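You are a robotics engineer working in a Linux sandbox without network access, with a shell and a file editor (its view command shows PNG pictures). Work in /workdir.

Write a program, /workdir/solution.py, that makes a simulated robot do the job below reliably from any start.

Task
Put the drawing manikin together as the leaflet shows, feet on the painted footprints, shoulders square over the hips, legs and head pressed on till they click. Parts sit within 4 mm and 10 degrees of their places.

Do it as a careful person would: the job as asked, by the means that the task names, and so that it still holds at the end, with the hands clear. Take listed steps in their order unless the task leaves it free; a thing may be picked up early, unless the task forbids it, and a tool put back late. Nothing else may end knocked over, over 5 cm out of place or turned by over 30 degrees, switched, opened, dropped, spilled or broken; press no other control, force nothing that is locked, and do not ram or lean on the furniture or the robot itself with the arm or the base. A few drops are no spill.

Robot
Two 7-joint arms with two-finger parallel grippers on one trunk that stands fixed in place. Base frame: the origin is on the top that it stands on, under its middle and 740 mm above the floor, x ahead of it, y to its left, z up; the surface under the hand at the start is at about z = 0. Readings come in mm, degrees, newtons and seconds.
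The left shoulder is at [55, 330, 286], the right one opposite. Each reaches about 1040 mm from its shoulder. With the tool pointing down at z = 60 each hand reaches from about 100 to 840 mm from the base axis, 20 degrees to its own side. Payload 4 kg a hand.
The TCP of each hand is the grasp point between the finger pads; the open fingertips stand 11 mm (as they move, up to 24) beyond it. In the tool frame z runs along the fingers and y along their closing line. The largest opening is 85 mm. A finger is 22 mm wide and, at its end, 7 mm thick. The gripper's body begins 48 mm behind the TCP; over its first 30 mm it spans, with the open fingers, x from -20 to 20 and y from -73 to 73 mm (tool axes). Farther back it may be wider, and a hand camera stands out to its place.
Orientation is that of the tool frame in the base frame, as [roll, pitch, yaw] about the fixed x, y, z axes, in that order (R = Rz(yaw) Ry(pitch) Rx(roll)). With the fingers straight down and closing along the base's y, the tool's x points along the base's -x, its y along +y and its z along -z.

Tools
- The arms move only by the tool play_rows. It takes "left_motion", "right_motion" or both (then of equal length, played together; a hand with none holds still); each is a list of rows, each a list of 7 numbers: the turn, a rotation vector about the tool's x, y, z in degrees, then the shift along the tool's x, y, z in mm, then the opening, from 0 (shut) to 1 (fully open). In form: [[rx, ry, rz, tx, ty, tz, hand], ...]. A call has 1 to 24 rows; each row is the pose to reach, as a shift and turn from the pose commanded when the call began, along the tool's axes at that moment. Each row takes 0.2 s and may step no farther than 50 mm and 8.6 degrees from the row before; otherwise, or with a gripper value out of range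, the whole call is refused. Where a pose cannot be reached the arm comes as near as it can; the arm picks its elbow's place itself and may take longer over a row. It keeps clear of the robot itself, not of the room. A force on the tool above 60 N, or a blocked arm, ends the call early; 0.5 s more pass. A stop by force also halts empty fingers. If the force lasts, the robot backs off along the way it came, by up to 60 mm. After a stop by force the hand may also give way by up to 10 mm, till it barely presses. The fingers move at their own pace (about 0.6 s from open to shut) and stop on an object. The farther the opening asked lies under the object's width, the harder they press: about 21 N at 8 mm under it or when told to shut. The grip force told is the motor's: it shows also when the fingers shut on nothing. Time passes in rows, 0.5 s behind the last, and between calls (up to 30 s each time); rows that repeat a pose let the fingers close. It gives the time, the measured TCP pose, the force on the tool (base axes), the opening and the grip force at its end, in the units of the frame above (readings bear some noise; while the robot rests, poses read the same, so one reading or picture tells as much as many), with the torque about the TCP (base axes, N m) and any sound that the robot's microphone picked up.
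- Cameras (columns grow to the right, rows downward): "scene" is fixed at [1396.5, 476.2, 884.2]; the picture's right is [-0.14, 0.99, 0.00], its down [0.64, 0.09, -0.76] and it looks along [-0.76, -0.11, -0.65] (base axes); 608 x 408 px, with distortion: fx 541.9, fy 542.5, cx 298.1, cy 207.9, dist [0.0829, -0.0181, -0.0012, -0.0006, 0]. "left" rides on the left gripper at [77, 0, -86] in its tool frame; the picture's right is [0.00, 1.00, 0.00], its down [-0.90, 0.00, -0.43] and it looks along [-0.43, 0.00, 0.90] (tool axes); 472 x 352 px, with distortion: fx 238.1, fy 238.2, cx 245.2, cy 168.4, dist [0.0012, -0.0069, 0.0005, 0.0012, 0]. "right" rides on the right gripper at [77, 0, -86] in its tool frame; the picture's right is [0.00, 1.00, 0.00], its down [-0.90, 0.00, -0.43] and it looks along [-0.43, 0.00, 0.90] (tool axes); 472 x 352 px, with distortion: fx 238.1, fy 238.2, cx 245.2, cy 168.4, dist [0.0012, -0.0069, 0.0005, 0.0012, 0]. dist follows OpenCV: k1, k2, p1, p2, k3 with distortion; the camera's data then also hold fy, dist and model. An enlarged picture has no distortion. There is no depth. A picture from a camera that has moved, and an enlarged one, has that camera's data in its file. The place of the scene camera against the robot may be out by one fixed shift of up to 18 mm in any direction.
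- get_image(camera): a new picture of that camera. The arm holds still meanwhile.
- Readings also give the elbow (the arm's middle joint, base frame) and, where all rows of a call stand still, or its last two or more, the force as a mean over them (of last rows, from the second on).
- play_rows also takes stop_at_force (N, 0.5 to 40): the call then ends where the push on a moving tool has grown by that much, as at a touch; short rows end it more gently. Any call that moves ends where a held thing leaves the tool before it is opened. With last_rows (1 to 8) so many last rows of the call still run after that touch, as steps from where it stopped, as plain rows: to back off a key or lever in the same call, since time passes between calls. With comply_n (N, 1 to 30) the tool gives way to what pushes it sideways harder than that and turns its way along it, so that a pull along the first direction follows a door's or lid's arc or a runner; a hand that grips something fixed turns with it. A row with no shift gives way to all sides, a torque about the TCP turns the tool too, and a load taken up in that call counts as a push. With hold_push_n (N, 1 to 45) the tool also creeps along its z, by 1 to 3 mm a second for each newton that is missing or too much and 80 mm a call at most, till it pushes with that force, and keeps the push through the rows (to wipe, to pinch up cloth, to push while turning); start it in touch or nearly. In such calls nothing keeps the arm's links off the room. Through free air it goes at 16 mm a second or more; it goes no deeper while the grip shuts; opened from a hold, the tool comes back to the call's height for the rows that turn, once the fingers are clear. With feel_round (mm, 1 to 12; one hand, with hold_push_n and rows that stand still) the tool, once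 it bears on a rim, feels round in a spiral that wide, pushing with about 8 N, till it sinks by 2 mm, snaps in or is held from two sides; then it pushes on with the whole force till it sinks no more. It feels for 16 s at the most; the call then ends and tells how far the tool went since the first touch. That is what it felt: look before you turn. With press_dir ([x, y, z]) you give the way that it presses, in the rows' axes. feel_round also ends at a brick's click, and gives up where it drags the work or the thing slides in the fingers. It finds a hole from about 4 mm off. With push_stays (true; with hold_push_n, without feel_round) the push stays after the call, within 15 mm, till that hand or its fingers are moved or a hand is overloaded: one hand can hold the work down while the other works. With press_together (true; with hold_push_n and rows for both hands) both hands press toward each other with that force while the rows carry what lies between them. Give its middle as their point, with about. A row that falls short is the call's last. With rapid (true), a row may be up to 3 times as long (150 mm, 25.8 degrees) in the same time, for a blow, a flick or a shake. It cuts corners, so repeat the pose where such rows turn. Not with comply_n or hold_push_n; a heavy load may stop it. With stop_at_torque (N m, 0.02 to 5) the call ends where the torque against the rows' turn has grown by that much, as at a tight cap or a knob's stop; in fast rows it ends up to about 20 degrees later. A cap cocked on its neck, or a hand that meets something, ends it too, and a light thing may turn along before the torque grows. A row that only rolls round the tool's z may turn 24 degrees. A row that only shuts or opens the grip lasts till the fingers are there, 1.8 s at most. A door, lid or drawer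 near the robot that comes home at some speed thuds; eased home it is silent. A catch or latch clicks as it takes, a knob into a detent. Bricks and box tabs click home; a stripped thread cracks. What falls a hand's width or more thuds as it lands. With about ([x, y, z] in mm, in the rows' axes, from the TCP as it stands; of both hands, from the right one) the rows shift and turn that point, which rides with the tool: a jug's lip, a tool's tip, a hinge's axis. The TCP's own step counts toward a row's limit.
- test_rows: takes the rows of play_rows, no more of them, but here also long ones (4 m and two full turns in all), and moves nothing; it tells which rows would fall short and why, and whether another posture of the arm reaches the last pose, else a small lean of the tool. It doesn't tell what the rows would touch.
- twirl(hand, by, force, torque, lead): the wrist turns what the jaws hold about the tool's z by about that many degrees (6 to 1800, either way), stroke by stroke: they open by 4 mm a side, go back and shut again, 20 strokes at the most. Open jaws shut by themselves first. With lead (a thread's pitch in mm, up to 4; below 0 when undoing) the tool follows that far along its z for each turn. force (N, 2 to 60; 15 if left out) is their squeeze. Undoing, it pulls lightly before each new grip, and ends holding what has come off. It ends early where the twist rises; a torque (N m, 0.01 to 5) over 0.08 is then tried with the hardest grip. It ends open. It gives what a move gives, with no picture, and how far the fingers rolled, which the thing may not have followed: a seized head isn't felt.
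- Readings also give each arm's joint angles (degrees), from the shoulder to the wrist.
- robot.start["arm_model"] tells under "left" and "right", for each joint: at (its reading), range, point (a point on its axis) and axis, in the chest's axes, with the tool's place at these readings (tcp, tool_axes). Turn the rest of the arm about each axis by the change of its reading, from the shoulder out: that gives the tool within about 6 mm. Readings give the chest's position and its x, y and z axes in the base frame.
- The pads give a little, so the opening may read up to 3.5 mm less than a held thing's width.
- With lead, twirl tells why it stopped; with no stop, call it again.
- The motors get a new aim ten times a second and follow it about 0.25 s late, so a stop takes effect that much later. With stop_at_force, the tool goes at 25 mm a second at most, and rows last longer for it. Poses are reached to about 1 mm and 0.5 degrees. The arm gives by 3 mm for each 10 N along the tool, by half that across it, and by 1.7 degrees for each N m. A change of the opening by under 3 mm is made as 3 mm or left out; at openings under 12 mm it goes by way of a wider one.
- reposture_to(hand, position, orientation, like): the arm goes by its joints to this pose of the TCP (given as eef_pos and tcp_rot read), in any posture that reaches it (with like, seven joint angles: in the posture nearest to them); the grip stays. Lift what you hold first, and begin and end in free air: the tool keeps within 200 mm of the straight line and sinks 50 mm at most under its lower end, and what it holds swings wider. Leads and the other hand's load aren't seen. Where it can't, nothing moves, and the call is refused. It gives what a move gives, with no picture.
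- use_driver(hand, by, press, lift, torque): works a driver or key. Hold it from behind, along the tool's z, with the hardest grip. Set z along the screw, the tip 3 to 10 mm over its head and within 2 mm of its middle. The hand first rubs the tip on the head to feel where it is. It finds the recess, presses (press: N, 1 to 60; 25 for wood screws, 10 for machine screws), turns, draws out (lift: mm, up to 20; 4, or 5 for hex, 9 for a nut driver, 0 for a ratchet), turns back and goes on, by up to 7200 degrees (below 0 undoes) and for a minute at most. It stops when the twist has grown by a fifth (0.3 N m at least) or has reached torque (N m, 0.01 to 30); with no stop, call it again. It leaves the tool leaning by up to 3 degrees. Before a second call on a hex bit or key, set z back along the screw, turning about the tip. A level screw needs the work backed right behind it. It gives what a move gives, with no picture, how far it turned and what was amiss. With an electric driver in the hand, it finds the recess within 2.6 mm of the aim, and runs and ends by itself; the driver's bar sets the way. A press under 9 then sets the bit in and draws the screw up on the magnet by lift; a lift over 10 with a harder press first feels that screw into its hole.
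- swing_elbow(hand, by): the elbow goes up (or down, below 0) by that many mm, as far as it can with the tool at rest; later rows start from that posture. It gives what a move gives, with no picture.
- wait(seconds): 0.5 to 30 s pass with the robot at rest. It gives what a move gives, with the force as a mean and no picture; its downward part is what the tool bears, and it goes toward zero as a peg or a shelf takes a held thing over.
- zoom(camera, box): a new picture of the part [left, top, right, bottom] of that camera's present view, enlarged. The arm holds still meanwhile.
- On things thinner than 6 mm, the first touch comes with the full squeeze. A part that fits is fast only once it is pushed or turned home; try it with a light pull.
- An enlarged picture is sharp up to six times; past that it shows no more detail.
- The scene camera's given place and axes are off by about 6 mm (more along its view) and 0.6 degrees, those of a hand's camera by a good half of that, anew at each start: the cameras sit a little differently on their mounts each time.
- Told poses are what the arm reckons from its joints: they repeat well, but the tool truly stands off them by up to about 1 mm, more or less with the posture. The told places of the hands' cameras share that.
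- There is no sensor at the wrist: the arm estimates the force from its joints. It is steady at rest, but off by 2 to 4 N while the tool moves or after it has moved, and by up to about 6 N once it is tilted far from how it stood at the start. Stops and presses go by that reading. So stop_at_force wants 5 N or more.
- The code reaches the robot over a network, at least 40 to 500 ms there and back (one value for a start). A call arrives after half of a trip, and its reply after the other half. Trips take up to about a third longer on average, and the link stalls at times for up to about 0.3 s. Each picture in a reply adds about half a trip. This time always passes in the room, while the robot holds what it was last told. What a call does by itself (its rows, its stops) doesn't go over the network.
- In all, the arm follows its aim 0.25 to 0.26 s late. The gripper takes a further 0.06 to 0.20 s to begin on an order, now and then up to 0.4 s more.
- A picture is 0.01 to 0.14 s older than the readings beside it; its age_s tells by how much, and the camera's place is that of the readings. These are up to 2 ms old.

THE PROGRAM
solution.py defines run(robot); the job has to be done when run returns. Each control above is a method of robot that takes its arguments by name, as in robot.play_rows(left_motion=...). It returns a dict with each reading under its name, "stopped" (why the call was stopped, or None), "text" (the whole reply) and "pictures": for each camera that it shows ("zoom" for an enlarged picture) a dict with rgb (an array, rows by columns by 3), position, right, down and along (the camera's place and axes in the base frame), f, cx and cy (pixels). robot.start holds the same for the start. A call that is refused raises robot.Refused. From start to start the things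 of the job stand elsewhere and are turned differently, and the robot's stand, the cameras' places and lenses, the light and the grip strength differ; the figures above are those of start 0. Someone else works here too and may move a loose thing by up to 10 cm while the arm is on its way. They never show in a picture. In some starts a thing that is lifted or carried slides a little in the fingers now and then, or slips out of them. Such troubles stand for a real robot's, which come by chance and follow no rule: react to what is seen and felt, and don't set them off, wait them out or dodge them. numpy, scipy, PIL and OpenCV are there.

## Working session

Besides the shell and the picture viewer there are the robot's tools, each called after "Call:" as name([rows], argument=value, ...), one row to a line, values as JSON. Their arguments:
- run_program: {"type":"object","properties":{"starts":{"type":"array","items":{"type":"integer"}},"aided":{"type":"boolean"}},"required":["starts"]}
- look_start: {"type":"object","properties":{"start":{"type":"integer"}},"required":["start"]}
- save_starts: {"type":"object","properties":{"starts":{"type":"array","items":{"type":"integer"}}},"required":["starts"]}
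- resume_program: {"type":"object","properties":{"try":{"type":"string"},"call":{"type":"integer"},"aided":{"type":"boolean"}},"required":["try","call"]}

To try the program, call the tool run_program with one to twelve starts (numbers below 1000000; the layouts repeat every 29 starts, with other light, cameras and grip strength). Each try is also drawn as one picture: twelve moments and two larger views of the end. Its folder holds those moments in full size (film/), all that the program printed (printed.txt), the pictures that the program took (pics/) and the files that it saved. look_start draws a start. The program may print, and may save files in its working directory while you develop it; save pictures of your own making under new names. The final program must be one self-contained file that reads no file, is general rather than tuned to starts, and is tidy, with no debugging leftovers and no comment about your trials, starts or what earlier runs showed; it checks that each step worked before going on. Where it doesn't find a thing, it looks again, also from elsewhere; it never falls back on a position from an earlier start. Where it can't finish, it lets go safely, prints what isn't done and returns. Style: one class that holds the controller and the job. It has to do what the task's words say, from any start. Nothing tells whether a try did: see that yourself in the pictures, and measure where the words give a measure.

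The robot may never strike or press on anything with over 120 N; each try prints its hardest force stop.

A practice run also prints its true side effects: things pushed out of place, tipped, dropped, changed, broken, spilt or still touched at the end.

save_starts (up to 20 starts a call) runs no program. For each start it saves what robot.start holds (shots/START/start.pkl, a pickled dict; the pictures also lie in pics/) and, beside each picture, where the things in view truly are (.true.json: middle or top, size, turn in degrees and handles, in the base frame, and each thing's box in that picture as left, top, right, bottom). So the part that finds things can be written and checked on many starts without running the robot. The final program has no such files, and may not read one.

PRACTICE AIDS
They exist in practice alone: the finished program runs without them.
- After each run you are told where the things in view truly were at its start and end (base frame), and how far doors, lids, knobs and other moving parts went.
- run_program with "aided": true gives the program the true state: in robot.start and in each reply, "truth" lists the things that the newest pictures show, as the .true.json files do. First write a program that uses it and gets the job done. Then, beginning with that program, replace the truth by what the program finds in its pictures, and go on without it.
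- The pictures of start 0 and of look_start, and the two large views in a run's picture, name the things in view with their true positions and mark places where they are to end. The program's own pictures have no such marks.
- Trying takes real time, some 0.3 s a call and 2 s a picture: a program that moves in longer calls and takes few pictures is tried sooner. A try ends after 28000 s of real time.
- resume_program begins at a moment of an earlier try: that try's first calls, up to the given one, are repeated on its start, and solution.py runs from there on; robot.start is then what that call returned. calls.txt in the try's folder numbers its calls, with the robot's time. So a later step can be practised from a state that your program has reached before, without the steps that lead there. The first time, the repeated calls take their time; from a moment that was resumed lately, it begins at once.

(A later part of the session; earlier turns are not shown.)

```bash
cd /workdir; cat src/20_vision.py src/25_detect.py
```

```text
# ---------------------------------------------------------------- pictures

# How warmth and brightness tend to drop across the outline of each tone.
EDGE_SIGNS = {"light": (1, 0), "dark": (1, -0.5), "steel": (-0.5, 0), "black": (0, -1), "white": (-1, 1),
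              "grey": (-1, 0), "hole": (0, -1), "crease": (0, 0)}


def tints(colours):
    """Log ratios of red to green and of green to blue."""
    return -np.diff(np.log(colours + 4), axis=-1)


def read_view(picture, camera):
    """A picture with its camera's pose; hiders and load will list what stands in the way."""
    image = cv2.GaussianBlur(picture["rgb"].astype(np.float32), (0, 0), 0.8)
    return SimpleNamespace(image=image, camera=camera, f=picture["f"], centre=np.array([picture["cx"], picture["cy"]]),
                           size=np.array(image.shape[1::-1]), hiders=[], load=[])


def shrunk(view, factor):
    image = cv2.resize(view.image, None, fx=factor, fy=factor, interpolation=cv2.INTER_AREA)
    return changed(view, image=image, f=view.f * factor, centre=(view.centre + 0.5) * factor - 0.5,
                   size=np.array(image.shape[1::-1]))


def project(view, points):
    """Pixels and depths of points."""
    local = (points - view.camera[:3, 3]) @ view.camera[:3, :3]
    depth = np.maximum(local[..., 2], 1.0)
    return local[..., :2] / depth[..., None] * view.f + view.centre, depth


def on_level(view, pixels, height):
    """The points at a height that show at some pixels."""
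    rays = (pixels - view.centre) / view.f @ view.camera[:3, :2].T + view.camera[:3, 2]
    return view.camera[:3, 3] + rays * (height - view.camera[2, 3]) / np.minimum(rays[..., 2:], -0.05)


def in_frame(view, pixels, border=0.0):
    return ((pixels >= border) & (pixels <= view.size - 1 - border)).all(-1)


def sample(image, pixels):
    """Values of an image at a two-dimensional array of pixels."""
    return cv2.remap(image, pixels.astype(np.float32), None, cv2.INTER_LINEAR, borderMode=cv2.BORDER_REPLICATE)


def hidden(view, points, body, place, grow):
    """Which points a body, grown by so much, hides from the camera."""
    back = inverse(place)
    eye, points = apply(back, view.camera[:3, 3]), apply(back, points)
    result, rays = np.zeros(len(points), bool), unit(points - eye)
    for piece in body.pieces:
        middle = piece.points.mean(0)
        reach = np.linalg.norm(piece.points - middle, axis=1).max() + abs(grow)
        open_ones = np.flatnonzero(~result & (np.linalg.norm(np.cross(rays, middle - eye), axis=1) < reach))
        slope = (points[open_ones] - eye) @ piece.planes[:, :3].T
        slope[np.abs(slope) < 1e-9] = 1e-9
        crossing = (grow - piece.planes[:, 3] - piece.planes[:, :3] @ eye) / slope
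        enters = np.where(slope < 0, crossing, 0.0).max(1)
        result[open_ones] = enters < np.where(slope > 0, crossing, 1.0).min(1)
    return result


def in_sight(view, points):
    """Which points are in the picture and behind nothing else that is known."""
    pixels, depth = project(view, points)
    seen = in_frame(view, pixels, 3) & (depth > 20)
    for body, place, grow in view.hiders:
        seen[seen] = ~hidden(view, points[seen], body, place, grow)
    return seen


def outline(view, body, place, spacing=1.0):
    """Points on the edges that a body shows, with their pixels, outward normals and piece or mark."""
    found, lifts = [], [np.zeros(3)] * len(body.pieces) + [place[:3, :3] @ m.lift for m in body.marks]
    for owner, item in enumerate(body.pieces + body.marks):
        loop = apply(place, item.points)
        pixels, depth = project(view, loop)
        order = cv2.convexHull(pixels.astype(np.float32), returnPoints=False)[:, 0]
        loop, pixels, depth = (a[np.r_[order, order[0]]] for a in (loop, pixels, depth))
        sides = np.diff(pixels, axis=0)
        run = np.r_[0, np.cumsum(np.linalg.norm(sides, axis=1) + 1e-6)]
        step = max(3.0, spacing * view.f / depth.mean(), run[-1] / 250)
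        stops = np.arange(step / 2, run[-1], step)
        side = np.searchsorted(run, stops) - 1
        share = (stops - run[side]) / np.diff(run)[side]
        share = share * depth[side] / (share * depth[side] + (1 - share) * depth[side + 1])
        points = loop[side] + share[:, None] * (loop[side + 1] - loop[side])
        normals, plain = unit(sides[side])[:, ::-1] * (1, -1), np.ones(len(side), bool)
        if lifts[owner].any():
            sunk = project(view, points + lifts[owner])[0] - project(view, points)[0]
            plain = (sunk * normals).sum(1) > -1.2 * view.f / depth.mean()
            plain &= unit(view.camera[:3, 3] - loop[0]) @ unit(lifts[owner]) > 0.3
        found.append(np.column_stack([points, normals, np.full(len(side), owner)])[plain])
    found = np.vstack(found)
    found = found[in_sight(view, found[:, :3])]
    found = found[~hidden(view, found[:, :3] + np.array(lifts)[found[:, 5].astype(int)], body, place, -0.15)]
    pixels, depth = project(view, found[:, :3])
    owners, signs = found[:, 5].astype(int), np.array([EDGE_SIGNS[item.tone] for item in body.pieces + body.marks])
    return SimpleNamespace(points=found[:, :3], pixels=pixels, normals=found[:, 3:5], owners=owners,
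                           signs=signs[owners], scale=view.f / depth)


def find_edges(view, line, reach):
    """For outline points, how many mm outward the best edge within reach lies, and how far to trust it."""
    span = max(2.5, reach * np.median(line.scale))
    step = max(0.5, span / 14)
    offsets = np.arange(-np.ceil(span / step) - 2, np.ceil(span / step) + 3) * step
    across = line.pixels[:, None] + offsets[:, None] * line.normals[:, None]
    sideways = line.normals[:, None, ::-1] * (1.5, -1.5)
    colours = sum(sample(view.image, across + s * sideways) for s in (-1, 0, 1)) / 3
    drop = colours[:, :-4] - colours[:, 4:] if step < 0.8 else colours[:, 1:-3] - colours[:, 3:-1]
    drop /= 25 + colours.mean((1, 2), keepdims=True)
    tint = tints(colours + 8)
    fading = tint[:, :-4] - tint[:, 4:]
    contrast = np.hypot(np.abs(drop).mean(2), 1.5 * np.linalg.norm(fading, axis=2))
    expected = line.signs[:, :1] * (fading @ (1, 0.5)) / 0.06 + line.signs[:, 1:] * drop.mean(2) / 0.15
    fitting = (1 + np.clip(expected, -0.85, 2))[:, 1:-1]
    offsets, inner = offsets[3:-3], contrast[:, 1:-1]
    peaks = (inner >= contrast[:, :-2]) & (inner >= contrast[:, 2:])
    merit = peaks * np.sqrt(inner) * fitting * np.exp(-0.5 * (offsets / span) ** 2)
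    best, rows = merit.argmax(1), np.arange(len(merit))
    before, top, after = (contrast[rows, best + i] for i in range(3))
    fine = np.clip(0.5 * (after - before) / np.maximum(2 * top - before - after, 1e-6), -0.5, 0.5)
    misses = (offsets[best] + fine * step) / line.scale
    trust = peaks.any(1) * np.clip(top / 0.12 - 0.25, 0, 1) * np.minimum(fitting[rows, best] / 2, 1)
    return misses, trust * in_sight(view, line.points + misses[:, None] * line.normals @ view.camera[:3, :2].T)


def edge_equations(view, body, place, reach):
    """Weighted outline points: how each one's edge moves as the point does, and how far it has to."""
    line = outline(view, body, place, max(1.0, reach / 2))
    if len(line.points) < 3:
        return np.empty((0, 3)), np.empty((0, 3)), np.empty(0)
    misses, trust = find_edges(view, line, reach)
    slant = ((line.pixels - view.centre) * line.normals).sum(1) / view.f
    pulls = np.column_stack([line.normals, -slant]) @ view.camera[:3, :3].T
    blur = np.hypot(0.12, 0.5 / line.scale)
    weights = np.sqrt(trust) / (1 + (misses / np.maximum(blur, reach / 3)) ** 2) / (3 * blur)
    return line.points, pulls * weights[:, None], misses * weights


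def fit(views, body, pivot, doubt, widest=4.0, start=None):
    """The motion that lays a body's outline on the edges in the pictures, sought at first so many mm round it.

    doubt tells how far (mm, degrees) the body may be out along and about the axes of the pose pivot."""
    stiffness = 1 / (np.array(doubt, float) * ((1,) * 3 + (np.pi / 180,) * 3)) ** 2
    pivot = squared(pivot)
    moved = np.eye(4) if start is None else inverse(pivot) @ start @ pivot
    for reach in [*np.geomspace(widest, 0.5, int(3 * np.log(widest / 0.5)) + 2), 0.5]:
        place = pivot @ moved @ inverse(pivot)
        numbers = np.r_[moved[:3, 3], Rotation.from_matrix(moved[:3, :3]).as_rotvec()]
        points, pulls, misses = map(np.concatenate, zip(*(edge_equations(v, body, place, reach) for v in views)))
        pulls = pulls @ pivot[:3, :3]
        rows = np.hstack([pulls, np.cross(apply(inverse(pivot), points) - moved[:3, 3], pulls)])
        step = np.linalg.solve(rows.T @ rows + np.diag(stiffness), rows.T @ misses - stiffness * numbers)
        moved = pose(moved[:3, 3] + step[:3], Rotation.from_rotvec(step[3:]).as_matrix() @ moved[:3, :3])
    return squared(pivot @ moved @ inverse(pivot))


def agreement(views, body, place):
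    """The least share of a body's outline that lies on edges, over the views that show enough of it."""
    shares = []
    for view in views:
        line = outline(view, body, place)
        each = np.maximum(1.0, 3 / line.scale)
        if each.sum() > 25:
            misses, trust = find_edges(view, line, 1.2)
            shares.append(each @ ((trust > 0.15) & (np.abs(misses) < np.hypot(0.45, 0.9 / line.scale))) / each.sum())
    return min(shares, default=0.0)


def best_fit(views, body, pivot, doubt, reach):
    """As fit, but tried anew from all round the result while that agrees poorly. Also tells the agreement."""
    nudges = [pivot @ pose(n[:3], Rotation.from_rotvec(n[3:], degrees=True).as_matrix()) @ inverse(pivot)
              for n in np.vstack([np.diag(doubt), -np.diag(doubt)]) * 1.5 if np.abs(n).max() > 3.5]
    best, starts = (np.eye(4), -1.0), [np.eye(4)]
    while best[1] < 0.8 and starts:
        fits = [fit(views, body, pivot, doubt, reach, start) for start in starts]
        moved, share = max(((m, agreement(views, body, m)) for m in fits), key=lambda pair: pair[1])
        if share < best[1] + 0.04:
            break
        best, starts = (moved, share), [moved @ nudge for nudge in nudges]
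    return best


# ---------------------------------------------------------------- finding things

def paint(view, points, canvas, value=1):
    """Fills on a canvas what a convex set of points covers."""
    local = apply(inverse(view.camera), points)
    front, back = local[local[:, 2] > 10], local[local[:, 2] <= 10]
    if len(front):
        share = (front[:, None, 2:] - 10) / (front[:, None, 2:] - back[:, 2:])
        local = np.vstack([front, (front[:, None] + share * (back - front[:, None])).reshape(-1, 3)])
        pixels = (local[:, :2] / local[:, 2:] * view.f + view.centre).astype(np.float32)
        cv2.fillConvexPoly(canvas, np.round(8 * cv2.convexHull(pixels)).astype(np.int32), value, cv2.LINE_8, 3)
    return canvas


def blank(view):
    return np.zeros(view.size[::-1], np.uint8)


def silhouette(view, body, place):
    """A canvas with 1 where a body shows light wood, 2 for dark wood and 3 for anything else."""
    canvas, eye = blank(view), apply(inverse(place), view.camera[:3, 3])
    for piece in sorted(body.pieces, key=lambda p: -np.linalg.norm(p.points.mean(0) - eye)):
        paint(view, apply(place, piece.points), canvas, {"light": 1, "dark": 2}.get(piece.tone, 3))
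    return canvas


def disc(radius):
    size = 2 * int(round(radius)) + 1
    return cv2.getStructuringElement(cv2.MORPH_ELLIPSE, (size, size))


def uncovered(view):
    """Where no hider shows in a view."""
    covered = blank(view)
    for body, place, grow in view.hiders:
        distance = np.linalg.norm(apply(place, body.centre) - view.camera[:3, 3])
        covered |= cv2.dilate(silhouette(view, body, place), disc(min((2 * grow / distance + 0.004) * view.f, 20)))
    return covered == 0


def border_pairs(corners, gap, warmer, brighter=0.0, spacing=40.0):
    """Pairs of points just inside and outside a flat outline, and how the inner one should differ."""
    found, middle = [], corners.mean(0)
    for a, b in zip(corners, np.roll(corners, -1, 0)):
        count, along = int(np.linalg.norm(b - a) / spacing) + 1, unit(b - a)
        inward = gap * unit(middle - a - along * (along @ (middle - a)))
        found += [(*(p + inward), *(p - inward), warmer, brighter)
                  for p in a + (np.arange(count)[:, None] + 0.5) / count * (b - a)]
    return np.array(found)


def board_pairs(gap):
    """Pairs of points that tell the grey board from the table, and the plinth and the rack from the board."""
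    pairs = [border_pairs(rectangle(10, 380, 150), gap, -1),
             border_pairs(apply(PLINTH_ON_BOARD, oval(15, 61)[::2]), gap, 1, -0.3)]
    on_rack = [apply(RACK_ON_BOARD, [(0, 0, z), (x, y, z)]) for z in (40, 70, 100) for x, y in CIRCLE[::8] * (45 + gap)]
    return np.vstack(pairs + [(*inner, *outer, 1, -0.3) for inner, outer in on_rack])


def leaflet_pairs(gap):
    return border_pairs(apply(LEAFLET_LEAN, [(-210, 0, 0), (210, 0, 0), (210, 0, 297), (-210, 0, 297)]), gap, -1, 0.5, 25)


def best_stand(views, pairs, around, spans, steps):
    """The pose, shifted and turned on the level from a given one, at which pairs of points differ as they should."""
    xs, ys, yaws = (np.arange(-span, span + 0.01, step) for span, step in zip(spans, steps))
    shifts = np.stack(np.meshgrid(xs, ys, [0]), -1).reshape(-1, 1, 3) @ around[:3, :3].T
    scores = np.zeros((len(yaws), len(shifts)))
    for view in views:
        logs = np.log(view.image + 10)
        looks = np.dstack([logs[..., 0] - logs[..., 2], logs.mean(2)])
        looks[~uncovered(view)] = np.nan
        looks[[0, -1]] = looks[:, [0, -1]] = np.nan
        for score, yaw in zip(scores, yaws):
            inner, outer = (sample(looks, project(view, apply(around @ turn("z", yaw), points) + shifts)[0])
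                            for points in (pairs[:, :3], pairs[:, 3:6]))
            score += np.nansum(np.tanh(((inner - outer) * pairs[:, 6:]).sum(2) / 0.12), 1)
    i, j = np.unravel_index(scores.argmax(), scores.shape)
    return pose(shifts[j, 0]) @ around @ turn("z", yaws[i])


def board_top(view, board):
    """Where a view looks at the inner part of the board."""
    return paint(view, apply(board, rectangle(10, 373, 143)), blank(view)) > 0


def wood_maps(view, board, grey):
    """How surely each pixel shows light and dark wood (1) or bare table or board (-1); grey is the board's tint."""
    tint = tints(view.image) - grey
    limit = np.where(board_top(view, board)[..., None], (0.11, 0.14), (0.155, 0.245))
    limit = limit * (170 / np.clip(view.image[..., 1:2], 40, None)) ** 0.35
    wood = np.clip(((tint - limit) / 0.03).max(2), -1, 1)
    wood *= np.clip((view.image.mean(2) - 10) / 20, 0, 1) * np.clip((254 - view.image[..., 1]) / 6, 0, 1)
    wood *= uncovered(view) * paint(view, apply(board, TABLE), blank(view))
    light = np.clip((tint @ (-1.2, 1) + 0.015) / 0.06, 0, 1)
    return np.dstack([np.minimum(wood, wood * share) for share in (light, 1 - light)]).astype(np.float32)


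def wood_patches(view, maps):
    """The patches of wood, largest first, each with its mask, its area and its corners on the ground."""
    scale = view.f / project(view, on_level(view, view.size / 2, 20))[1]
    wood = cv2.morphologyEx((maps.sum(2) > 0.3).astype(np.uint8), cv2.MORPH_OPEN, disc(1.4 * scale))
    count, labels, stats, middles = cv2.connectedComponentsWithStats(cv2.dilate(wood, disc(1.5 * scale)))
    patches = []
    for i in range(1, count):
        mask, middle = (labels == i) & (wood > 0), on_level(view, middles[i], 20)
        corners = stats[i, :2] + stats[i, 2:4] * np.array([(0, 0), (0, 1), (1, 0), (1, 1)])
        patches.append(SimpleNamespace(mask=mask, pixel=middles[i], middle=middle, corners=on_level(view, corners, 20),
                                       area=mask.sum() * (project(view, middle)[1] / view.f) ** 2))
    return sorted((patch for patch in patches if patch.area > 16), key=lambda patch: -patch.area)


def slide(view, maps, body, place, reach):
    """Shifts a body on the level, by up to so many pixels, to where it covers most wood.

    Tells its pose, the wood that it covers and its size, both in pixels."""
    canvas = silhouette(view, body, place)
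    x, y, width, height = cv2.boundingRect(canvas)
    if not width:
        return place, 0.0, 1.0
    template = (canvas[y:y + height, x:x + width, None] == (1, 2)).astype(np.float32)
    window = cv2.copyMakeBorder(maps, *[reach] * 4, cv2.BORDER_CONSTANT)[y:y + height + 2 * reach, x:x + width + 2 * reach]
    _, most, _, at = cv2.minMaxLoc(cv2.matchTemplate(window, template, cv2.TM_CCORR))
    centre = apply(place, body.centre)
    moved = on_level(view, project(view, centre)[0] + at - reach, centre[2])
    return pose(moved - centre) @ place, most, max(template.sum(), 1.0)


@cache
def rest_poses(kind):
    """The poses, round its centre, in which a part can rest on a level top, with the height of its centre."""
    body = SHAPES[kind]
    planes = ConvexHull(body.points - body.centre).equations
    downs, heights = planes[:, :3], -planes[:, 3]
    balanced = ((downs * heights[:, None]) @ downs.T - heights).max(1) < 0.05
    steady = np.flatnonzero(balanced & (downs[:, 2] < 0.9) & (heights < 72))
    poses = []
    for i in steady[np.argsort(heights[steady])]:
        if all(angle_between(same[:3, :3] @ downs[i], -other[2, :3]) > 25 for other in poses for same in symmetries(kind)):
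            axes = Rotation.align_vectors([-UP], [downs[i]])[0].as_matrix()
            poses.append(pose((0, 0, heights[i]), axes) @ pose(-body.centre))
    turned_poses = []
    for rest in poses:
        for place in (turn("z", yaw) @ rest for yaw in range(0, 360, 15)):
            if all(difference(kind, place, other) > 11 for other in turned_poses[-24:]):
                turned_poses.append(place)
    return turned_poses


def difference(kind, a, b):
    """The angle between two poses of a part, as far as it shows."""
    if PARTS[kind].spins > 2:
        angle = angle_between(a[:3, 2], b[:3, 2])
        return min(angle, 180 - angle) if PARTS[kind].flips else angle
    return turning(a @ np.array(symmetries(kind)), b).min()


def settled(body, place, ground):
    """Where a body comes to rest when it is let down; ground gives the heights under points."""
    for _ in range(6):
        points, centre = apply(place, body.points), apply(place, body.centre)
        arms = points - centre
        lifts = np.column_stack([np.ones(len(arms)), arms[:, 1], -arms[:, 0]])
        step = linprog((1, 0, 0), -lifts, points[:, 2] - ground(points), bounds=[(None, None)] + [(-0.1, 0.1)] * 2).x
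        place = pose(centre + step[0] * UP, Rotation.from_rotvec((*step[1:], 0)).as_matrix()) @ pose(-centre) @ place
    return place
```

```bash
cd /workdir; cat src/30_motion.py
```

```text
# ---------------------------------------------------------------- the controller and the job

class ManikinBuilder:
    """Finds the parts, takes them one by one and seats them. A step that fails raises RuntimeError."""

    def __init__(self, robot):
        self.robot = robot
        self.readings = dict(robot.start)
        chest = pose(robot.start["chest position"], np.array(robot.start["chest axes"]).T)
        self.arms = {hand: read_arm(robot.start["arm_model"][hand], chest) for hand in HANDS}
        self.opening = {hand: MAX_OPENING for hand in HANDS}
        self.mount = {hand: CAMERA_MOUNT for hand in HANDS}
        self.mount_share = {hand: 0.35 for hand in HANDS}
        self.grey = {hand: np.zeros(2) for hand in HANDS}
        self.near = self.far = self.board = None
        self.loose = []
        self.figure = []
        self.held = self.unchecked = None
        self.overviews = []
        self.last_seen = []
        self.aim, self.failed_aims = np.eye(4), []
        self.clicks = 0
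        self.link_margin = LINK_MARGIN
        self.shunned = {hand: [] for hand in HANDS}

    # ------------------------------------------------------------ readings

    def call(self, name, **arguments):
        """Calls the robot, and keeps track of its readings and of the part that it holds."""
        reply = getattr(self.robot, name)(**arguments)
        self.readings.update(reply)
        self.clicks += any("heard" in line and "snap" in line for line in reply.get("text", "").splitlines())
        if self.held is not None:
            self.held.place = self.tool(self.held.hand) @ self.held.hold
        return reply

    def tool(self, hand):
        axes = Rotation.from_euler("xyz", self.readings[hand + "_tcp_rot"], degrees=True).as_matrix()
        return pose(self.readings[hand + "_eef_pos"], axes)

    def joints(self, hand):
        return np.array(self.readings[hand + "_joint angles"], float)

    def width(self, hand):
        return float(self.readings[hand + "_grip_width"])

    def check_grip(self):
        """Gives up the held part if the fingers have lost it."""
        if self.held is not None and self.width(self.held.hand) < 5:
            lost, self.held = self.held, None
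            self.last_seen = [lost.place[:3, 3]]
            raise RuntimeError(f"the {lost.kind} has left the fingers")

    # ------------------------------------------------------------ clearance

    def robot_blocks(self, hand):
        """The trunk and the other arm."""
        other = HANDS[1 - HANDS.index(hand)]
        points, _, tools = forward(self.arms[other], self.joints(other)[None])
        blocks = [rod((0, 0, -50), (0, 0, 80), 65), rod((0, 0, 0), (0, 0, 1000), 38)]
        chain = [points[0, 1] * (1, 1, 0), points[0, 1], points[0, 3], points[0, 5], apply(tools[0], (0, 0, -140))]
        blocks += [rod(a - 55 * unit(b - a), b + 55 * unit(b - a), 70) for a, b in zip(chain, chain[1:])]
        return blocks + [block(tools[0] @ shift(22, 0, -80), (92, 80, 105), 40)]

    def obstacles(self, hand, but=None):
        """All that a hand has to keep clear of."""
        blocks = self.robot_blocks(hand) + room_blocks(self.board)
        for thing in self.loose + self.figure:
            if thing.kind == "leaflet":
                blocks.append(block(thing.place @ LEAFLET_LEAN @ shift(0, 12, 150), (222, 20, 162)))
            elif thing is not but:
                blocks += body_blocks(SHAPES[thing.kind], thing.place)
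        return blocks

    def moving_spheres(self, hand, opening=None):
        """Spheres that cover the hand, as it is and as it is to open, and what it holds."""
        spheres = [hand_spheres(self.width(hand))]
        if opening is not None:
            spheres.append(hand_spheres(opening))
        if self.held is not None and self.held.hand == hand:
            spheres.append(body_spheres(SHAPES[self.held.kind], self.held.hold))
        return np.vstack(spheres)

    def room(self, hand, joints, blocks, spheres):
        """For each posture, its gap to each obstacle and, last, a measure of the room that the arm leaves itself."""
        arm = self.arms[hand]
        points, axes, tools = forward(arm, joints)
        on_hand, (on_links, radii) = carry(tools, spheres[:, :3]), link_spheres(points, axes)
        found = np.minimum(gaps(on_hand, spheres[:, 3], blocks), gaps(on_links, radii + self.link_margin, blocks))
        own = [(segment_distance(on_hand, arm.shoulder, end) - spheres[:, 3]).min(1) - 55
               for end in (points[:, 3], points[:, 1] * (1, 1, 0))]
        own += [2 * np.abs(joints - posture).max(1) - 12 for posture in self.shunned[hand]]
        return np.column_stack([found, np.minimum(np.min(own + [5 * (limit_room(arm, joints) - 3)], 0), 60)])

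    def path_room(self, hand, joints, path, blocks, spheres):
        """The room (steps, n, obstacles) along a path of rows from each posture, and the postures at its end."""
        traced, reached = [joints], np.ones(len(joints), bool)
        for goal in path:
            joints, miss = approach(self.arms[hand], joints, goal, 2)
            traced.append(joints)
            reached &= miss < 2.5
        if len(joints) == 1:
            traced = [a + (b - a) * s for a, b in zip(traced, traced[1:]) for s in (0, 0.25, 0.5, 0.75)] + traced[-1:]
        room = self.room(hand, np.vstack(traced), blocks, spheres).reshape(len(traced), len(joints), len(blocks) + 1)
        room[:, ~reached] = -1e3
        return room, joints

    def path_test(self, hand, stops, blocks, spheres, then=None):
        """A function that tells, for postures at the first of some poses, whether rows lead through the rest."""
        path = [p for a, b in zip(stops, stops[1:]) for p in between(a, b, step=30)]

        def passable(joints):
            room, ends = self.path_room(hand, joints, path, blocks, spheres)
            fit = (room[:, :, :-1].min((0, 2)) > -0.5) & (room[:, :, -1].min(0) > 5)
            return fit & then(ends) if then and fit.any() else fit
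        return passable

    @staticmethod
    def roomy(room, tight_start=True, tight_end=True):
        """Whether paths keep a margin, which may dwindle only toward an end that is tight anyway."""
        wanted = np.full(room.shape, 8.0)
        if tight_start:
            wanted = np.minimum(wanted, np.maximum(np.maximum.accumulate(room) - 4, np.clip(room[0] - 1.5, -30, 1)))
        if tight_end:
            wanted = np.minimum(wanted, np.maximum(np.maximum.accumulate(room[::-1])[::-1] - 4, 1))
        return (room >= wanted).all((0, 2))

    # ------------------------------------------------------------ planning

    def lifted(self, hand, tool, height):
        """The tool pose raised to a height and drawn to where the arm reaches it."""
        result = tool.copy()
        result[2, 3] = max(tool[2, 3], height)
        way = result[:3, 3] - WRIST_TO_TCP * result[:3, 2] - self.arms[hand].shoulder
        out = np.linalg.norm(way[:2])
        farthest = np.sqrt(max(700.0 ** 2 - way[2] ** 2, 1.0))
        if height > tool[2, 3] and out > farthest:
            result[:2, 3] -= way[:2] * (1 - farthest / out)
        return result

    def safe_height(self, spheres, *tools):
        """The tool's height at which it passes over any loose part, wherever that may have been put."""
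        kinds = self.missing()[self.held is not None:] if self.figure else ORDER
        top = max([SHAPES[kind].points[:, 2].max() for kind in kinds] + [40])
        return top + 22 + max((spheres[:, 3] - spheres[:, :3] @ tool[2, :3]).max() for tool in tools)

    def can_sweep(self, hand, a, b, blocks, spheres):
        """Whether the joints can turn evenly from one posture to another, the tool near its straight line."""
        places = forward(self.arms[hand], np.linspace(a, b, 12))[2][:, :3, 3]
        straight = np.linspace(places[0], places[-1], len(places))
        if np.linalg.norm(places - straight, axis=1).max() > 150 or places[:, 2].min() < straight[:, 2].min() - 30:
            return False
        count = max(np.abs(b - a).max() / 3, np.linalg.norm(np.diff(places, axis=0), axis=1).max() * 0.7)
        room = self.room(hand, np.linspace(a, b, int(count) + 3), blocks, spheres + (0, 0, 0, SWING))
        return self.roomy(room[:, None], tight_end=False)[0]

    def find_detour(self, hand, start, goals, blocks, spheres):
        """Postures that lead from one to any of some others, by way of a roadmap."""
        nodes = hanging_postures(self.arms[hand])
        nodes = nodes[self.room(hand, nodes, blocks, spheres + (0, 0, 0, SWING)).min(1) >= 9]
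        nodes = np.vstack([start, goals, nodes])
        weighted = nodes * (1, 2, 0.7, 1, 0.4, 0.5, 0.25)
        lengths = cdist(weighted, weighted)
        cost = np.where(lengths < np.sort(lengths, 1)[:, [min(30, len(nodes) - 1)]], lengths + 15, 0)
        cost, sound = np.maximum(cost, cost.T), set()
        for _ in range(150):
            total, before = dijkstra(cost, indices=0, return_predecessors=True)
            route = [1 + int(np.argmin(total[1:len(goals) + 1]))]
            if not np.isfinite(total[route[0]]):
                return None
            while route[0]:
                route.insert(0, before[route[0]])
            for i, j in set(zip(route, route[1:])) - sound:
                if self.can_sweep(hand, nodes[i], nodes[j], blocks, spheres):
                    sound.add((i, j))
                else:
                    cost[i, j] = cost[j, i] = 0
            if sound.issuperset(zip(route, route[1:])):
                return self.straighten(hand, nodes[route], blocks, spheres)
        return None

    def straighten(self, hand, route, blocks, spheres):
        """A route of postures without needless stops or wrist turns; its start is left out."""
        even = route.copy()
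        even[:, 6] = np.linspace(route[0, 6], route[-1, 6], len(route))
        if all(self.can_sweep(hand, a, b, blocks, spheres) for a, b in zip(even, even[1:])):
            route = even
        kept = [0]
        while kept[-1] < len(route) - 1:
            kept.append(next(j for j in range(len(route) - 1, kept[-1], -1) if j == kept[-1] + 1
                             or self.can_sweep(hand, route[kept[-1]], route[j], blocks, spheres)))
        return list(route[kept[1:]])

    def free_swing(self, hand, rise, blocks, spheres):
        """The nearest posture at the tool's present pose from which rows lead along a path, or None."""
        now = self.joints(hand)
        for joints in [now] + sorted(postures(self.arms[hand], self.tool(hand)), key=lambda q: np.abs(q - now).max())[:5]:
            if (self.roomy(self.path_room(hand, joints[None], rise, blocks, spheres)[0])[0]
                    and (joints is now or self.can_sweep(hand, now, joints, blocks, spheres))):
                return joints
        return None

    def plan_travel(self, hand, goal, then, spheres, effort):
        """A way to a pose, as rows, postures and rows again, that leaves the arm fit for what follows.

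        then(joints) tells for postures at the goal whether the next moves can be made from them.
        Effort 0 allows rows alone, 1 also one change of posture, 2 any detour, and 3 also a low way.
        If the elbow has to swing aside before the hand can rise, the way is only that swing."""
        start, now, blocks = self.tool(hand), self.joints(hand)[None], self.obstacles(hand)
        ends = postures(self.arms[hand], goal)
        if not len(ends) or not (then(ends) & (self.room(hand, ends, blocks, spheres).min(1) > 1)).any():
            return None
        lowest = min(start[2, 3], goal[2, 3])
        if np.linalg.norm(goal[:2, 3] - start[:2, 3]) > 110 and effort < 3:
            lowest = max(lowest, self.safe_height(spheres, start, goal))
        if effort == 2:
            rise = between(start, self.lifted(hand, start, max(lowest, goal[2, 3])), step=35)
            swung = self.free_swing(hand, rise, blocks, spheres)
            if swung is not None and np.abs(swung - now).max() > 6:
                return [], [swung], []
        heights = [lowest] + [h for h in (130, 190, 250, 310, 370, 440) if h > lowest + 20]
        tops = [(self.lifted(hand, start, h), self.lifted(hand, goal, h)) for h in heights]
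        for long_way in (False, True):
            for a, b in tops:
                path = between(start, a, step=35) + between(a, b, long_way) + between(b, goal, step=35)
                room, end = self.path_room(hand, now, path, blocks, spheres)
                if self.roomy(room)[0] and then(end)[0]:
                    return path, [], []
        open_ways = []
        for a, b in tops if effort else []:
            if hand_gap(np.array([a, b]), spheres + (0, 0, 0, SWING), blocks).min() < 4:
                continue
            rise, sink = between(start, a, step=35), between(b, goal, step=35)
            room, top = self.path_room(hand, now, rise, blocks, spheres)
            options = postures(self.arms[hand], b)
            if not self.roomy(room)[0] or not len(options):
                continue
            room, end = self.path_room(hand, options, sink, blocks, spheres)
            fit = self.roomy(room, tight_start=False) & then(end)
            options = options[fit]
            cost = np.abs(options - top).max(1) - 2 * room[0, fit].min(1) + np.abs(options[:, 4])
            for option in options[np.argsort(cost)]:
                if self.can_sweep(hand, top[0], option, blocks, spheres):
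                    return rise, [option], sink
            if len(options) and effort > 1:
                open_ways.append((abs(b[2, 3] - 300), rise, top, options, sink))
        for _, rise, top, options, sink in sorted(open_ways, key=lambda way: way[0])[:3]:
            route = self.find_detour(hand, top, options, blocks, spheres)
            if route:
                return rise, route, sink
        return None

    # ------------------------------------------------------------ motion

    def play(self, hand, path, opening=None, **options):
        """Plays tool poses as rows, with the fingers going to an opening in mm. Returns the last reply."""
        if opening is not None:
            self.opening[hand] = opening
        grip = float(np.clip(self.opening[hand] / MAX_OPENING, 0, 1))
        start = self.tool(hand)
        size = int(np.ceil(len(path) / np.ceil(len(path) / 24)))
        for first in range(0, len(path), size):
            steps = [inverse(start) @ goal for goal in path[first:first + size]]
            rows = [[*Rotation.from_matrix(s[:3, :3]).as_rotvec(degrees=True).tolist(), *s[:3, 3].tolist(), grip]
                    for s in steps]
            reply = self.call("play_rows", **{hand + "_motion": rows}, **options)
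            self.check_grip()
            start = start @ steps[-1]
            if reply["stopped"] or apart(self.tool(hand), start)[0] > 15:
                break
        return reply

    def line(self, hand, goal, step=45.0, opening=None, **options):
        return self.play(hand, between(self.tool(hand), goal, step=step), opening, **options)

    def set_grip(self, hand, opening):
        return self.play(hand, [self.tool(hand)], opening)

    def shun(self, hand, joints, blocked):
        """Keeps later plans away from a posture; if the arm was blocked there, they also give it more room."""
        self.shunned[hand].append(joints)
        self.link_margin = min(self.link_margin + 5 * blocked, 2.5 * LINK_MARGIN)

    def follow(self, hand, path, opening=None):
        """Plays a path, if it moves at all, and lets the arm settle. Tells whether the tool is at its end."""
        start = self.tool(hand)
        path = [p for p, q in zip(path, [start] + path) if max(apart(p, q)) > 0.3]
        if not path and opening in (None, self.opening[hand]):
            return True
        path = path or [start]
        if self.play(hand, path + path[-1:], opening)["stopped"]:
            self.shun(hand, self.joints(hand), True)
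            reached = np.argmin([sum(apart(self.tool(hand), p)) for p in path])
            self.line(hand, ([start] * 2 + path)[reached])
            return False
        distance, angle = apart(self.tool(hand), path[-1])
        return distance < 4 and angle < 2

    def turn_joints(self, hand, joints):
        """Sends the arm to a posture. Tells whether it was stopped on the way."""
        goal = forward(self.arms[hand], joints[None])[2][0]
        orientation = Rotation.from_matrix(goal[:3, :3]).as_euler("xyz", degrees=True)
        try:
            reply = self.call("reposture_to", hand=hand, position=goal[:3, 3].tolist(),
                              orientation=orientation.tolist(), like=joints.tolist())
        except self.robot.Refused:
            return False
        self.check_grip()
        return bool(reply["stopped"])

    def reposture(self, hand, joints):
        """Changes the arm's posture, and goes back if something is in the way. Tells whether it got there."""
        start = self.joints(hand)
        if self.turn_joints(hand, joints):
            self.shun(hand, self.joints(hand), True)
            self.turn_joints(hand, start)
            return False
        miss = np.abs(self.joints(hand) - joints).max()
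        if miss > 5 and np.abs(self.joints(hand) - start).max() < 5:
            self.shun(hand, joints, False)
        return miss <= 5

    def travel(self, hand, goal, then, opening, effort):
        """Takes the tool to a pose round everything known. Tells whether it got there."""
        for _ in range(5):
            way = self.plan_travel(hand, goal, then, self.moving_spheres(hand, opening), effort)
            if way is None:
                return False
            first, route, last = way
            if (self.follow(hand, first, opening) and all(self.reposture(hand, joints) for joints in route)
                    and self.follow(hand, last) and max(apart(self.tool(hand), goal)) < 4
                    and then(self.joints(hand)[None])[0]):
                return True
        return False

    def visit(self, hand, goals, then=None, opening=None):
        """Goes to the first of some poses that takes the least effort; then(goal) gives the test for it."""
        then = then or (lambda goal: lambda joints: np.ones(len(joints), bool))
        return any(self.travel(hand, goal, then(goal), opening, effort) for effort in range(4) for goal in goals)

    def visit_nearest(self, hand, goals, then=None, opening=None):
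        """As visit, with the poses that are nearest and least slanted first."""
        goals = [goal for goal in goals if len(postures(self.arms[hand], goal))]
        goals.sort(key=lambda goal: np.dot(apart(self.tool(hand), goal), (1, 3)) + 3 * tilt(goal))
        return self.visit(hand, goals[:10], then, opening)

    def stand_off(self, hand, near, then, opening=None):
        """Goes beside and above a pose, for a first look at what lies there."""
        blocks, spheres = self.obstacles(hand), self.moving_spheres(hand, opening)
        height = max(self.safe_height(spheres, near), near[2, 3] + 15)
        side = np.copysign(45, (self.arms[hand].shoulder - near[:3, 3]) @ near[:3, 1])
        bases = [near @ shift(z=(height - near[2, 3]) / near[2, 2])] if 10 < tilt(near) < 63 else []
        goals = [self.lifted(hand, base @ shift(y=y), height) for base in bases + [near] for y in (side, -side, 0)]
        if not self.visit(hand, goals + [near], lambda goal: self.path_test(hand, [goal, near], blocks, spheres, then),
                          opening):
            raise RuntimeError("the arm finds no way there")
```

```bash
cd /workdir; cat src/40_look.py; cat dev/exp.py
```

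```text
    # ------------------------------------------------------------ looking

    def look(self, hand, points=None, margin=0.0):
        """A view from a hand's camera, enlarged to some points with so many mm round them."""
        whole = self.robot.start["pictures"][hand]
        size = np.array(whole["rgb"].shape[1::-1], float)
        low, high = np.zeros(2), size
        if points is not None:
            local = apply(inverse(self.tool(hand) @ self.mount[hand]), np.reshape(points, (-1, 3)))
            scale = whole["f"] / np.maximum(local[:, 2:], 30)
            pixels = local[:, :2] * scale + (whole["cx"], whole["cy"])
            low = np.clip((pixels - margin * scale).min(0), 0, size - 30)
            high = np.clip((pixels + margin * scale).max(0), low + 30, size)
        picture = self.call("zoom", camera=hand, box=[*low.tolist(), *high.tolist()])["pictures"]["zoom"]
        view = read_view(picture, self.tool(hand) @ self.mount[hand])
        view.hiders = [(shape(self.width(h)), self.tool(h), 1.5) for h in HANDS for shape in (finger_pads, finger_links)]
        view.load = [] if self.held is None else [(SHAPES[self.held.kind], self.held.place, 1.5)]
        return view

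    def look_at(self, hand, things, margin):
        return self.look(hand, joined(things).points, margin)

    def amid(self, views, things):
        """The views, with all that is known to be there hiding these things."""
        others = [(SHAPES[t.kind], t.place, 6.0 if t.kind == "leaflet" else 1.5) for t in self.loose + self.figure
                  if t.kind != "stud" and not any(t is s for s in things)]
        carried = any(t is self.held for t in things)
        return [changed(view, hiders=view.hiders + others + ([] if carried else view.load)) for view in views]

    def measure(self, views, things, pivot, doubt, reach=4.0):
        """The motion that brings things from where they are thought to be to where the views show them.

        Also tells the share of their outline that agrees with the views then."""
        return best_fit(self.amid(views, things), joined(things), pivot, doubt, reach)

    def calibrate(self, hand):
        """Finds where the hand's camera sits, from the finger pads that it sees."""
        width, tool = self.width(hand), self.tool(hand)
        views = [self.look(hand, apply(tool, (0, side * (width / 2 + 5), fingertip(width) - 15)), 30) for side in (-1, 1)]
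        views = [changed(view, camera=CAMERA_MOUNT, hiders=[(finger_links(width), np.eye(4), 1.0)]) for view in views]
        pads = finger_pads(width)
        for start in [shift(x, y) for x in (-4, 0, 4) for y in (-4, 0, 4)]:
            place = fit(views, pads, CAMERA_MOUNT, (4, 4, 4, 0.01, 0.01, 0.01), 5, start)
            share = np.mean([agreement([view], pads, place) for view in views])
            if share > self.mount_share[hand]:
                self.mount[hand], self.mount_share[hand] = inverse(place) @ CAMERA_MOUNT, share

    def face(self, hand, target, distance):
        """Brings a hand's camera to where it sees a point from above. Tells whether it got there."""
        aim = apply(CAMERA_MOUNT, (0, -0.1 * distance, distance))
        goals = [pose(target) @ turn("z", yaw) @ turn("y", 180 + lean) @ pose(-aim)
                 for yaw in range(0, 360, 30) for lean in (0, -18, 18)]
        return self.visit_nearest(hand, goals, opening=MAX_OPENING)

    # ------------------------------------------------------------ finding the parts

    def ground(self, points):
        """The height of table, board or plinth under some points."""
        on_board = (np.abs(apply(inverse(self.board), points)[..., :2]) < (380, 150)).all(-1)
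        on_plinth = np.linalg.norm((points - self.figure[0].place[:3, 3])[..., :2], axis=-1) < 60
        return np.where(on_plinth, 30.0, 10.0 * on_board)

    def wood_in(self, hand, view):
        """The maps of the wood in a view that no known thing accounts for."""
        return wood_maps(self.amid([view], [])[0], self.board, self.grey[hand])

    def refine(self, view, small, maps, kind, place):
        """A part fitted to a view from a rough pose, with the merit of that fit."""
        body = SHAPES[kind]
        standing = abs(place[2, 2]) > 0.999
        if standing:
            place = shift(z=self.ground(place[:3, 3]) - apply(place, body.points)[:, 2].min()) @ place
        thing, pivot = SimpleNamespace(kind=kind, place=place), pose(apply(place, body.centre))
        moved, share = self.measure([view], [thing], pivot, (2.3, 2.3, 0.8, *[0.2 if standing else 5] * 2, 5))
        thing.place = moved @ place
        _, covered, size = slide(small, maps, body, thing.place, 0)
        seen = ((silhouette(small, body, thing.place) % 3 > 0) & maps.any(2)).sum()
        thing.merit = min(covered / max(maps.sum(2).clip(0).sum(), 1), 1) + share
        thing.sound = share > 0.4 and covered > 0.5 * seen and seen > 0.3 * size
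        return thing

    def rough_poses(self, small, maps, patch, kinds):
        """The kinds and poses of parts whose outlines cover a patch of wood best."""
        found, reach = [], int(np.sqrt(patch.mask.sum())) + 8
        for kind in kinds:
            for rest in rest_poses(kind):
                height = apply(rest, SHAPES[kind].centre)[2]
                floor = self.ground(on_level(small, patch.pixel, height + 10))
                place = pose(on_level(small, patch.pixel, height + floor) - height * UP) @ rest
                place, covered, _ = slide(small, maps, SHAPES[kind], place, reach)
                found.append((covered, kind, place))
        found.sort(key=lambda entry: -entry[0])
        best = []
        for covered, kind, place in found[:150]:
            if len(best) < 7 and covered > 0.6 * found[0][0] and all(
                    kind != other or difference(kind, place, pose_) > 32 for other, pose_ in best):
                best.append((kind, place))
        for kind, place in best:
            body = SHAPES[kind]
            for step in (5, 2):
                pivot = pose(apply(place, body.centre))
                turns = [pivot @ turn("z", yaw) @ inverse(pivot) @ place for yaw in (0, -step, step)]
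                place = max((slide(small, maps, body, each, 6) for each in turns), key=lambda slid: slid[1])[0]
            points = apply(place, body.points)
            yield kind, shift(z=self.ground(apply(place, body.centre)) - points[:, 2].min()) @ place
            if np.ptp(self.ground(points)) > 0:
                yield kind, settled(body, place, self.ground)

    def identify(self, hand, view, spot, presumed=None):
        """What a view shows at a spot, where some known part may be presumed.

        Tells the part, or None, and whether there is any wood at all."""
        small = shrunk(view, min(1.2 * project(view, spot)[1] / view.f, 1.0))
        maps, pixel = self.wood_in(hand, small), project(small, spot)[0]
        patches = wood_patches(small, maps)
        if not patches:
            return None, False
        patch = min(patches, key=lambda patch: cdist([pixel[::-1]], np.argwhere(patch.mask)).min())
        maps = np.where(cv2.dilate(patch.mask.astype(np.uint8), disc(3))[..., None], maps, np.minimum(maps, 0))
        guesses = [(presumed.kind, presumed.place)] if presumed else []
        if patch.area < 90:
            guesses.append(("stud", pose(on_level(small, patch.pixel, 15) - 5 * UP)))
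        found = [self.refine(view, small, maps, *guess) for guess in guesses]
        if not any(thing.merit > 1.55 for thing in found) and patch.area > 60:
            guesses = self.rough_poses(small, maps, patch, [kind for kind in PARTS if kind in self.sought()])
            found += [changed(thing, merit=thing.merit - 0.05)
                      for thing in (self.refine(view, small, maps, *guess) for guess in guesses)]
        return max((thing for thing in found if thing.sound), key=lambda thing: thing.merit, default=None), True

    def missing(self):
        """The kinds of the parts that the figure still lacks, in their order."""
        left = list(ORDER)
        for thing in self.figure[1:]:
            left.remove(thing.kind)
        return left

    def sought(self):
        """The kinds of the parts that may be lying about."""
        return self.missing() + ([self.unchecked.kind] if self.unchecked else [])

    def forget(self, thing):
        self.loose = [t for t in self.loose if t is not thing]

    def recheck(self, hand, thing, strict):
        """Looks whether a known part is still where it was. Unless strict, it counts as there in case of doubt."""
        self.forget(thing)
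        points = apply(thing.place, SHAPES[thing.kind].points)
        found, wood = self.identify(hand, self.look(hand, points, 22), points.mean(0), thing)
        if found is not None and found.kind == thing.kind:
            place = min((found.place @ same for same in symmetries(thing.kind)), key=lambda p: turning(p, thing.place))
            thing.place, found = place, thing
        if found is not None or (wood and not strict):
            self.loose.append(found or thing)

    def check_rack(self, hand, whole):
        """Looks for arms in those slots of the rack in which none is known."""
        for slot in RACK_SLOTS:
            arm = SimpleNamespace(kind="arm", place=self.board @ slot)
            vacant = all(apart(t.place, arm.place)[0] > 15 for t in self.loose)
            if vacant and in_sight(whole, joined([arm]).points).all():
                moved, share = self.measure([self.look_at(hand, [arm], 15)], [arm], arm.place, (2.3, 2.3, 1, 2, 2, 3))
                if share > 0.55:
                    self.loose.append(changed(arm, place=moved @ arm.place))

    def take_grey(self, hand, whole):
        """Notes the tint that the grey board has in a hand's camera."""
        bare = board_top(whole, self.board) & uncovered(self.amid([whole], [])[0]) & (whole.image.max(2) < 245)
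        if bare.sum() > 6000:
            self.grey[hand] = np.median(tints(whole.image[bare]), 0)

    def scan(self, hand, target=None):
        """Brings what is known of the parts in a hand's sight up to date, or of those round one part only."""
        whole = self.look(hand)
        if target is None and len(self.overviews) < 7:
            self.overviews.append(whole)
            self.find_leaflet()
        self.take_grey(hand, whole)
        if target is None and not self.has_found(["arm"]):
            self.check_rack(hand, whole)

        def wanted(point):
            return target is None or np.linalg.norm((point - target.place[:3, 3])[:2]) < 150

        for thing in [t for t in self.loose if t.kind in PARTS and not is_hanging(t) and wanted(t.place[:3, 3])]:
            if thing is target or in_sight(self.amid([whole], [thing])[0], joined([thing]).points).mean() > 0.9:
                self.recheck(hand, thing, thing is target)
        tried = []
        for _ in range(20):
            patches = [patch for patch in wood_patches(whole, self.wood_in(hand, whole))
                       if wanted(patch.middle) and patch.area > (0 if target else 60)
                       and not any((mask & patch.mask).sum() > 0.7 * (mask | patch.mask).sum() for mask in tried)]
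            if not patches:
                break
            tried.append(patches[0].mask)
            found, _ = self.identify(hand, self.look(hand, patches[0].corners, 25), patches[0].middle)
            self.loose += [found] if found else []

    # ------------------------------------------------------------ the workplace

    def place_board(self, board):
        self.board = board
        self.figure = [SimpleNamespace(kind="plinth", place=board @ PLINTH_ON_BOARD, seat=np.eye(4))]
        self.loose = [SimpleNamespace(kind="rack", place=board @ RACK_ON_BOARD)]
        self.loose += [SimpleNamespace(kind="arm", place=board @ slot) for slot in RACK_SLOTS]

    def look_at_scene(self):
        height, width = self.robot.start["pictures"]["scene"]["rgb"].shape[:2]
        picture = self.call("zoom", camera="scene", box=[0, 0, width, height])["pictures"]["zoom"]
        axes = np.column_stack([picture[name] for name in ("right", "down", "along")])
        return read_view(picture, squared(pose(picture["position"], axes)))

    def find_workplace(self):
        """Finds the board, roughly from where the cameras are and then closely with the hand that is farther off."""
        scene, views = self.look_at_scene(), [self.look(hand) for hand in HANDS]
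        rough = best_stand([shrunk(view, 0.5) for view in [scene] + views], board_pairs(20), shift(440), (440, 800, 180),
                           (20, 20, 4))
        rough = best_stand([scene], board_pairs(8), rough, (40, 40, 6), (5, 5, 1))
        self.place_board(rough)
        self.near, self.far = sorted(HANDS, key=lambda hand: np.linalg.norm(self.arms[hand].shoulder - rough[:3, 3]))
        end = np.sign(apply(inverse(rough), self.arms[self.far].shoulder)[0])
        for x in (170, 260, 80):
            if not self.face(self.far, apply(rough, (end * x, 0, 10)), 400):
                continue
            self.calibrate(self.far)
            views.append(self.look(self.far))
            board = best_stand(views[2:], board_pairs(8), rough, (60, 60, 8), (5, 5, 1))
            self.place_board(board)
            things = [SimpleNamespace(kind="board", place=board)] + self.figure + self.loose
            moved, share = self.measure(views[2:], things, board, (2, 2, 0.5, 0.05, 0.05, 1), 8)
            if share > 0.4:
                self.place_board(level(moved @ board))
                break
        else:
            raise RuntimeError("the work board is not to be seen")
        scene.camera = self.board @ inverse(rough) @ scene.camera
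        self.overviews = [scene] + views[:2]

    def find_leaflet(self):
        """Finds the leaflet behind the board in all the wide views taken so far."""
        place = best_stand(self.overviews, leaflet_pairs(10), self.board @ shift(y=230), (300, 70, 21), (10, 10, 3))
        place = best_stand(self.overviews, leaflet_pairs(5), place, (12, 12, 3), (3, 3, 1))
        self.loose = [t for t in self.loose if t.kind != "leaflet"] + [SimpleNamespace(kind="leaflet", place=place)]
"""truth-aided development subclass with logging"""
import pickle,time,glob,sys,traceback
for f in sorted(glob.glob('/workdir/src/*.py')): 
    pass
SRC=''.join(open(f).read() for f in sorted(glob.glob('/workdir/src/*.py')))
open('/tmp/built_%d.py'%__import__('os').getpid(),'w').write(SRC)
exec(compile(SRC,'/tmp/built_%d.py'%__import__('os').getpid(),'exec'))
np.set_printoptions(precision=1,suppress=True,linewidth=170)
def down(p,yaw,tilt=0): return pose(p)@turn('z',yaw)@turn('y',tilt)@turn('x',180)
def kind_of(t): return t['name'].split()[-1]
def true_pose(t):
    k=kind_of(t);P=pose([*t['centre'][:2],t['foot_top_z'][0]])@turn('z',t['yaw'])
    if k=='leg': P=P@shift(0,9.9,0)
    if k=='arm': P=pose([*t['centre'][:2],135.3])@turn('z',t['yaw'])@shift(-11.4,0,0)@turn('y',3)
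    if k=='leaflet': P=P@shift(0,-96.5,0)
    return P
class Logged(ManikinBuilder):
    quiet=False
    def __init__(s,robot):
        super().__init__(robot);s.log=[];s.t0=time.time()
    def call(s,name,**k):
        r=super().call(name,**k)
        if name=='zoom': s.pic=dict(r['pictures']['zoom']);s.pic['truth']=r.get('truth');return r
        h=k.get('hand') or ('left' if 'left_motion' in k else 'right')
        if 'clock' in r and not s.quiet:
            opt={a:b for a,b in k.items() if not a.endswith('motion') and a not in('hand','position','orientation','like','press_dir')}
            print(f"{r['clock']:6.1f}",name[:4],h[0],len(k.get(h+'_motion',[])),opt or '',s.tool(h)[:3,3],'q',np.round(s.joints(h)).astype(int),'F',np.array(r[h+'_contact_force']),'w',s.width(h),r.get(h+'_gripper_force'),[l for l in r['text'].split('\n') if not l.startswith(('left_','right_','chest','clock')) and 'joints allow' not in l] or '')
        return r
    def look(s,hand,*a,**k):
        v=super().look(hand,*a,**k);p=s.pic
        p.update(tag=sys._getframe(1).f_code.co_name,hand=hand,tool={h:s.tool(h) for h in HANDS},width={h:s.width(h) for h in HANDS},mount=s.mount[hand],grey=s.grey.get(hand),board=s.board,
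                 things=[(t.kind,t.place.copy(),w) for w,l in(('loose',s.loose),('figure',s.figure),('held',[s.held] if s.held else [])) for t in l],clock=s.readings['clock'])
        s.log.append(p);return v
    def measure(s,views,things,pivot,doubt,*a,**k):
        m,share=super().measure(views,things,pivot,doubt,*a,**k);d=inverse(pivot)@m@pivot
        if not s.quiet and sys._getframe(1).f_code.co_name!='refine': print('       fit',sys._getframe(1).f_code.co_name,len(s.log)-1,[t.kind for t in things],d[:3,3],Rotation.from_matrix(d[:3,:3]).as_rotvec(degrees=True),round(share,2))
        return m,share
    def identify(s,hand,view,spot,known=None):
        t0=time.time();t,wood=super().identify(hand,view,spot,known);presumed=[known] if known else [];s.log[-1].update(spot=spot,presumed=[(p.kind,p.place.copy()) for p in presumed],missing=s.sought(),found=t and (t.kind,t.place.copy(),t.merit))
        print('       identify',len(s.log)-1,apply(inverse(s.board),spot).round(),[p.kind for p in presumed],'->',t and (t.kind,apply(inverse(s.board)@t.place,SHAPES[t.kind].centre),t.place[2,:3].round(2).tolist(),round(float(t.merit),2)),round(time.time()-t0,1));return t,wood
    def choose_grip(s,thing,goals):
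        t0=time.time();g=super().choose_grip(thing,goals)
        print('===== grip',thing.kind,len(goals),g and ('cost',round(g.cost),'width',g.width,'at',g.tool[:3,3],'z',g.tool[:3,2],'y',g.tool[:3,1],'tilt',round(float(tilt(thing.place@g.tool)))),round(time.time()-t0,1));return g
    def report(s):
        print('BOARD',s.board[:2,3],round(heading(s.board),1),'mounts',[((s.mount[h]-CAMERA_MOUNT)[:3,3],round(float(s.mount_share[h]),2)) for h in HANDS])
        for t in s.loose:
            P=SHAPES[t.kind].points;print('LOOSE',t.kind,apply(t.place,(P.min(0)+P.max(0))/2),'yaw',round(heading(t.place)),'tilt',round(float(np.degrees(np.arccos(np.clip(t.place[2,2],-1,1))))))
    def save(s): pickle.dump(s.log,open('log.pkl','wb'))
class X(Logged):
    def from_truth(s):
        T=s.robot.start['truth'];b=[t for t in T if kind_of(t)=='board'][0];s.board=pose([*b['centre'][:2],0])@turn('z',b['yaw'])
        s.loose=[SimpleNamespace(kind=kind_of(t),place=true_pose(t)) for t in T if kind_of(t) not in('board','plinth')]
        s.loose.append(SimpleNamespace(kind='rack',place=s.board@shift(250,80,10)))
        s.figure=[SimpleNamespace(kind='plinth',place=s.board@shift(0,30,10))]
        s.near,s.far=HANDS if s.board[1,3]>0 else HANDS[::-1]
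```

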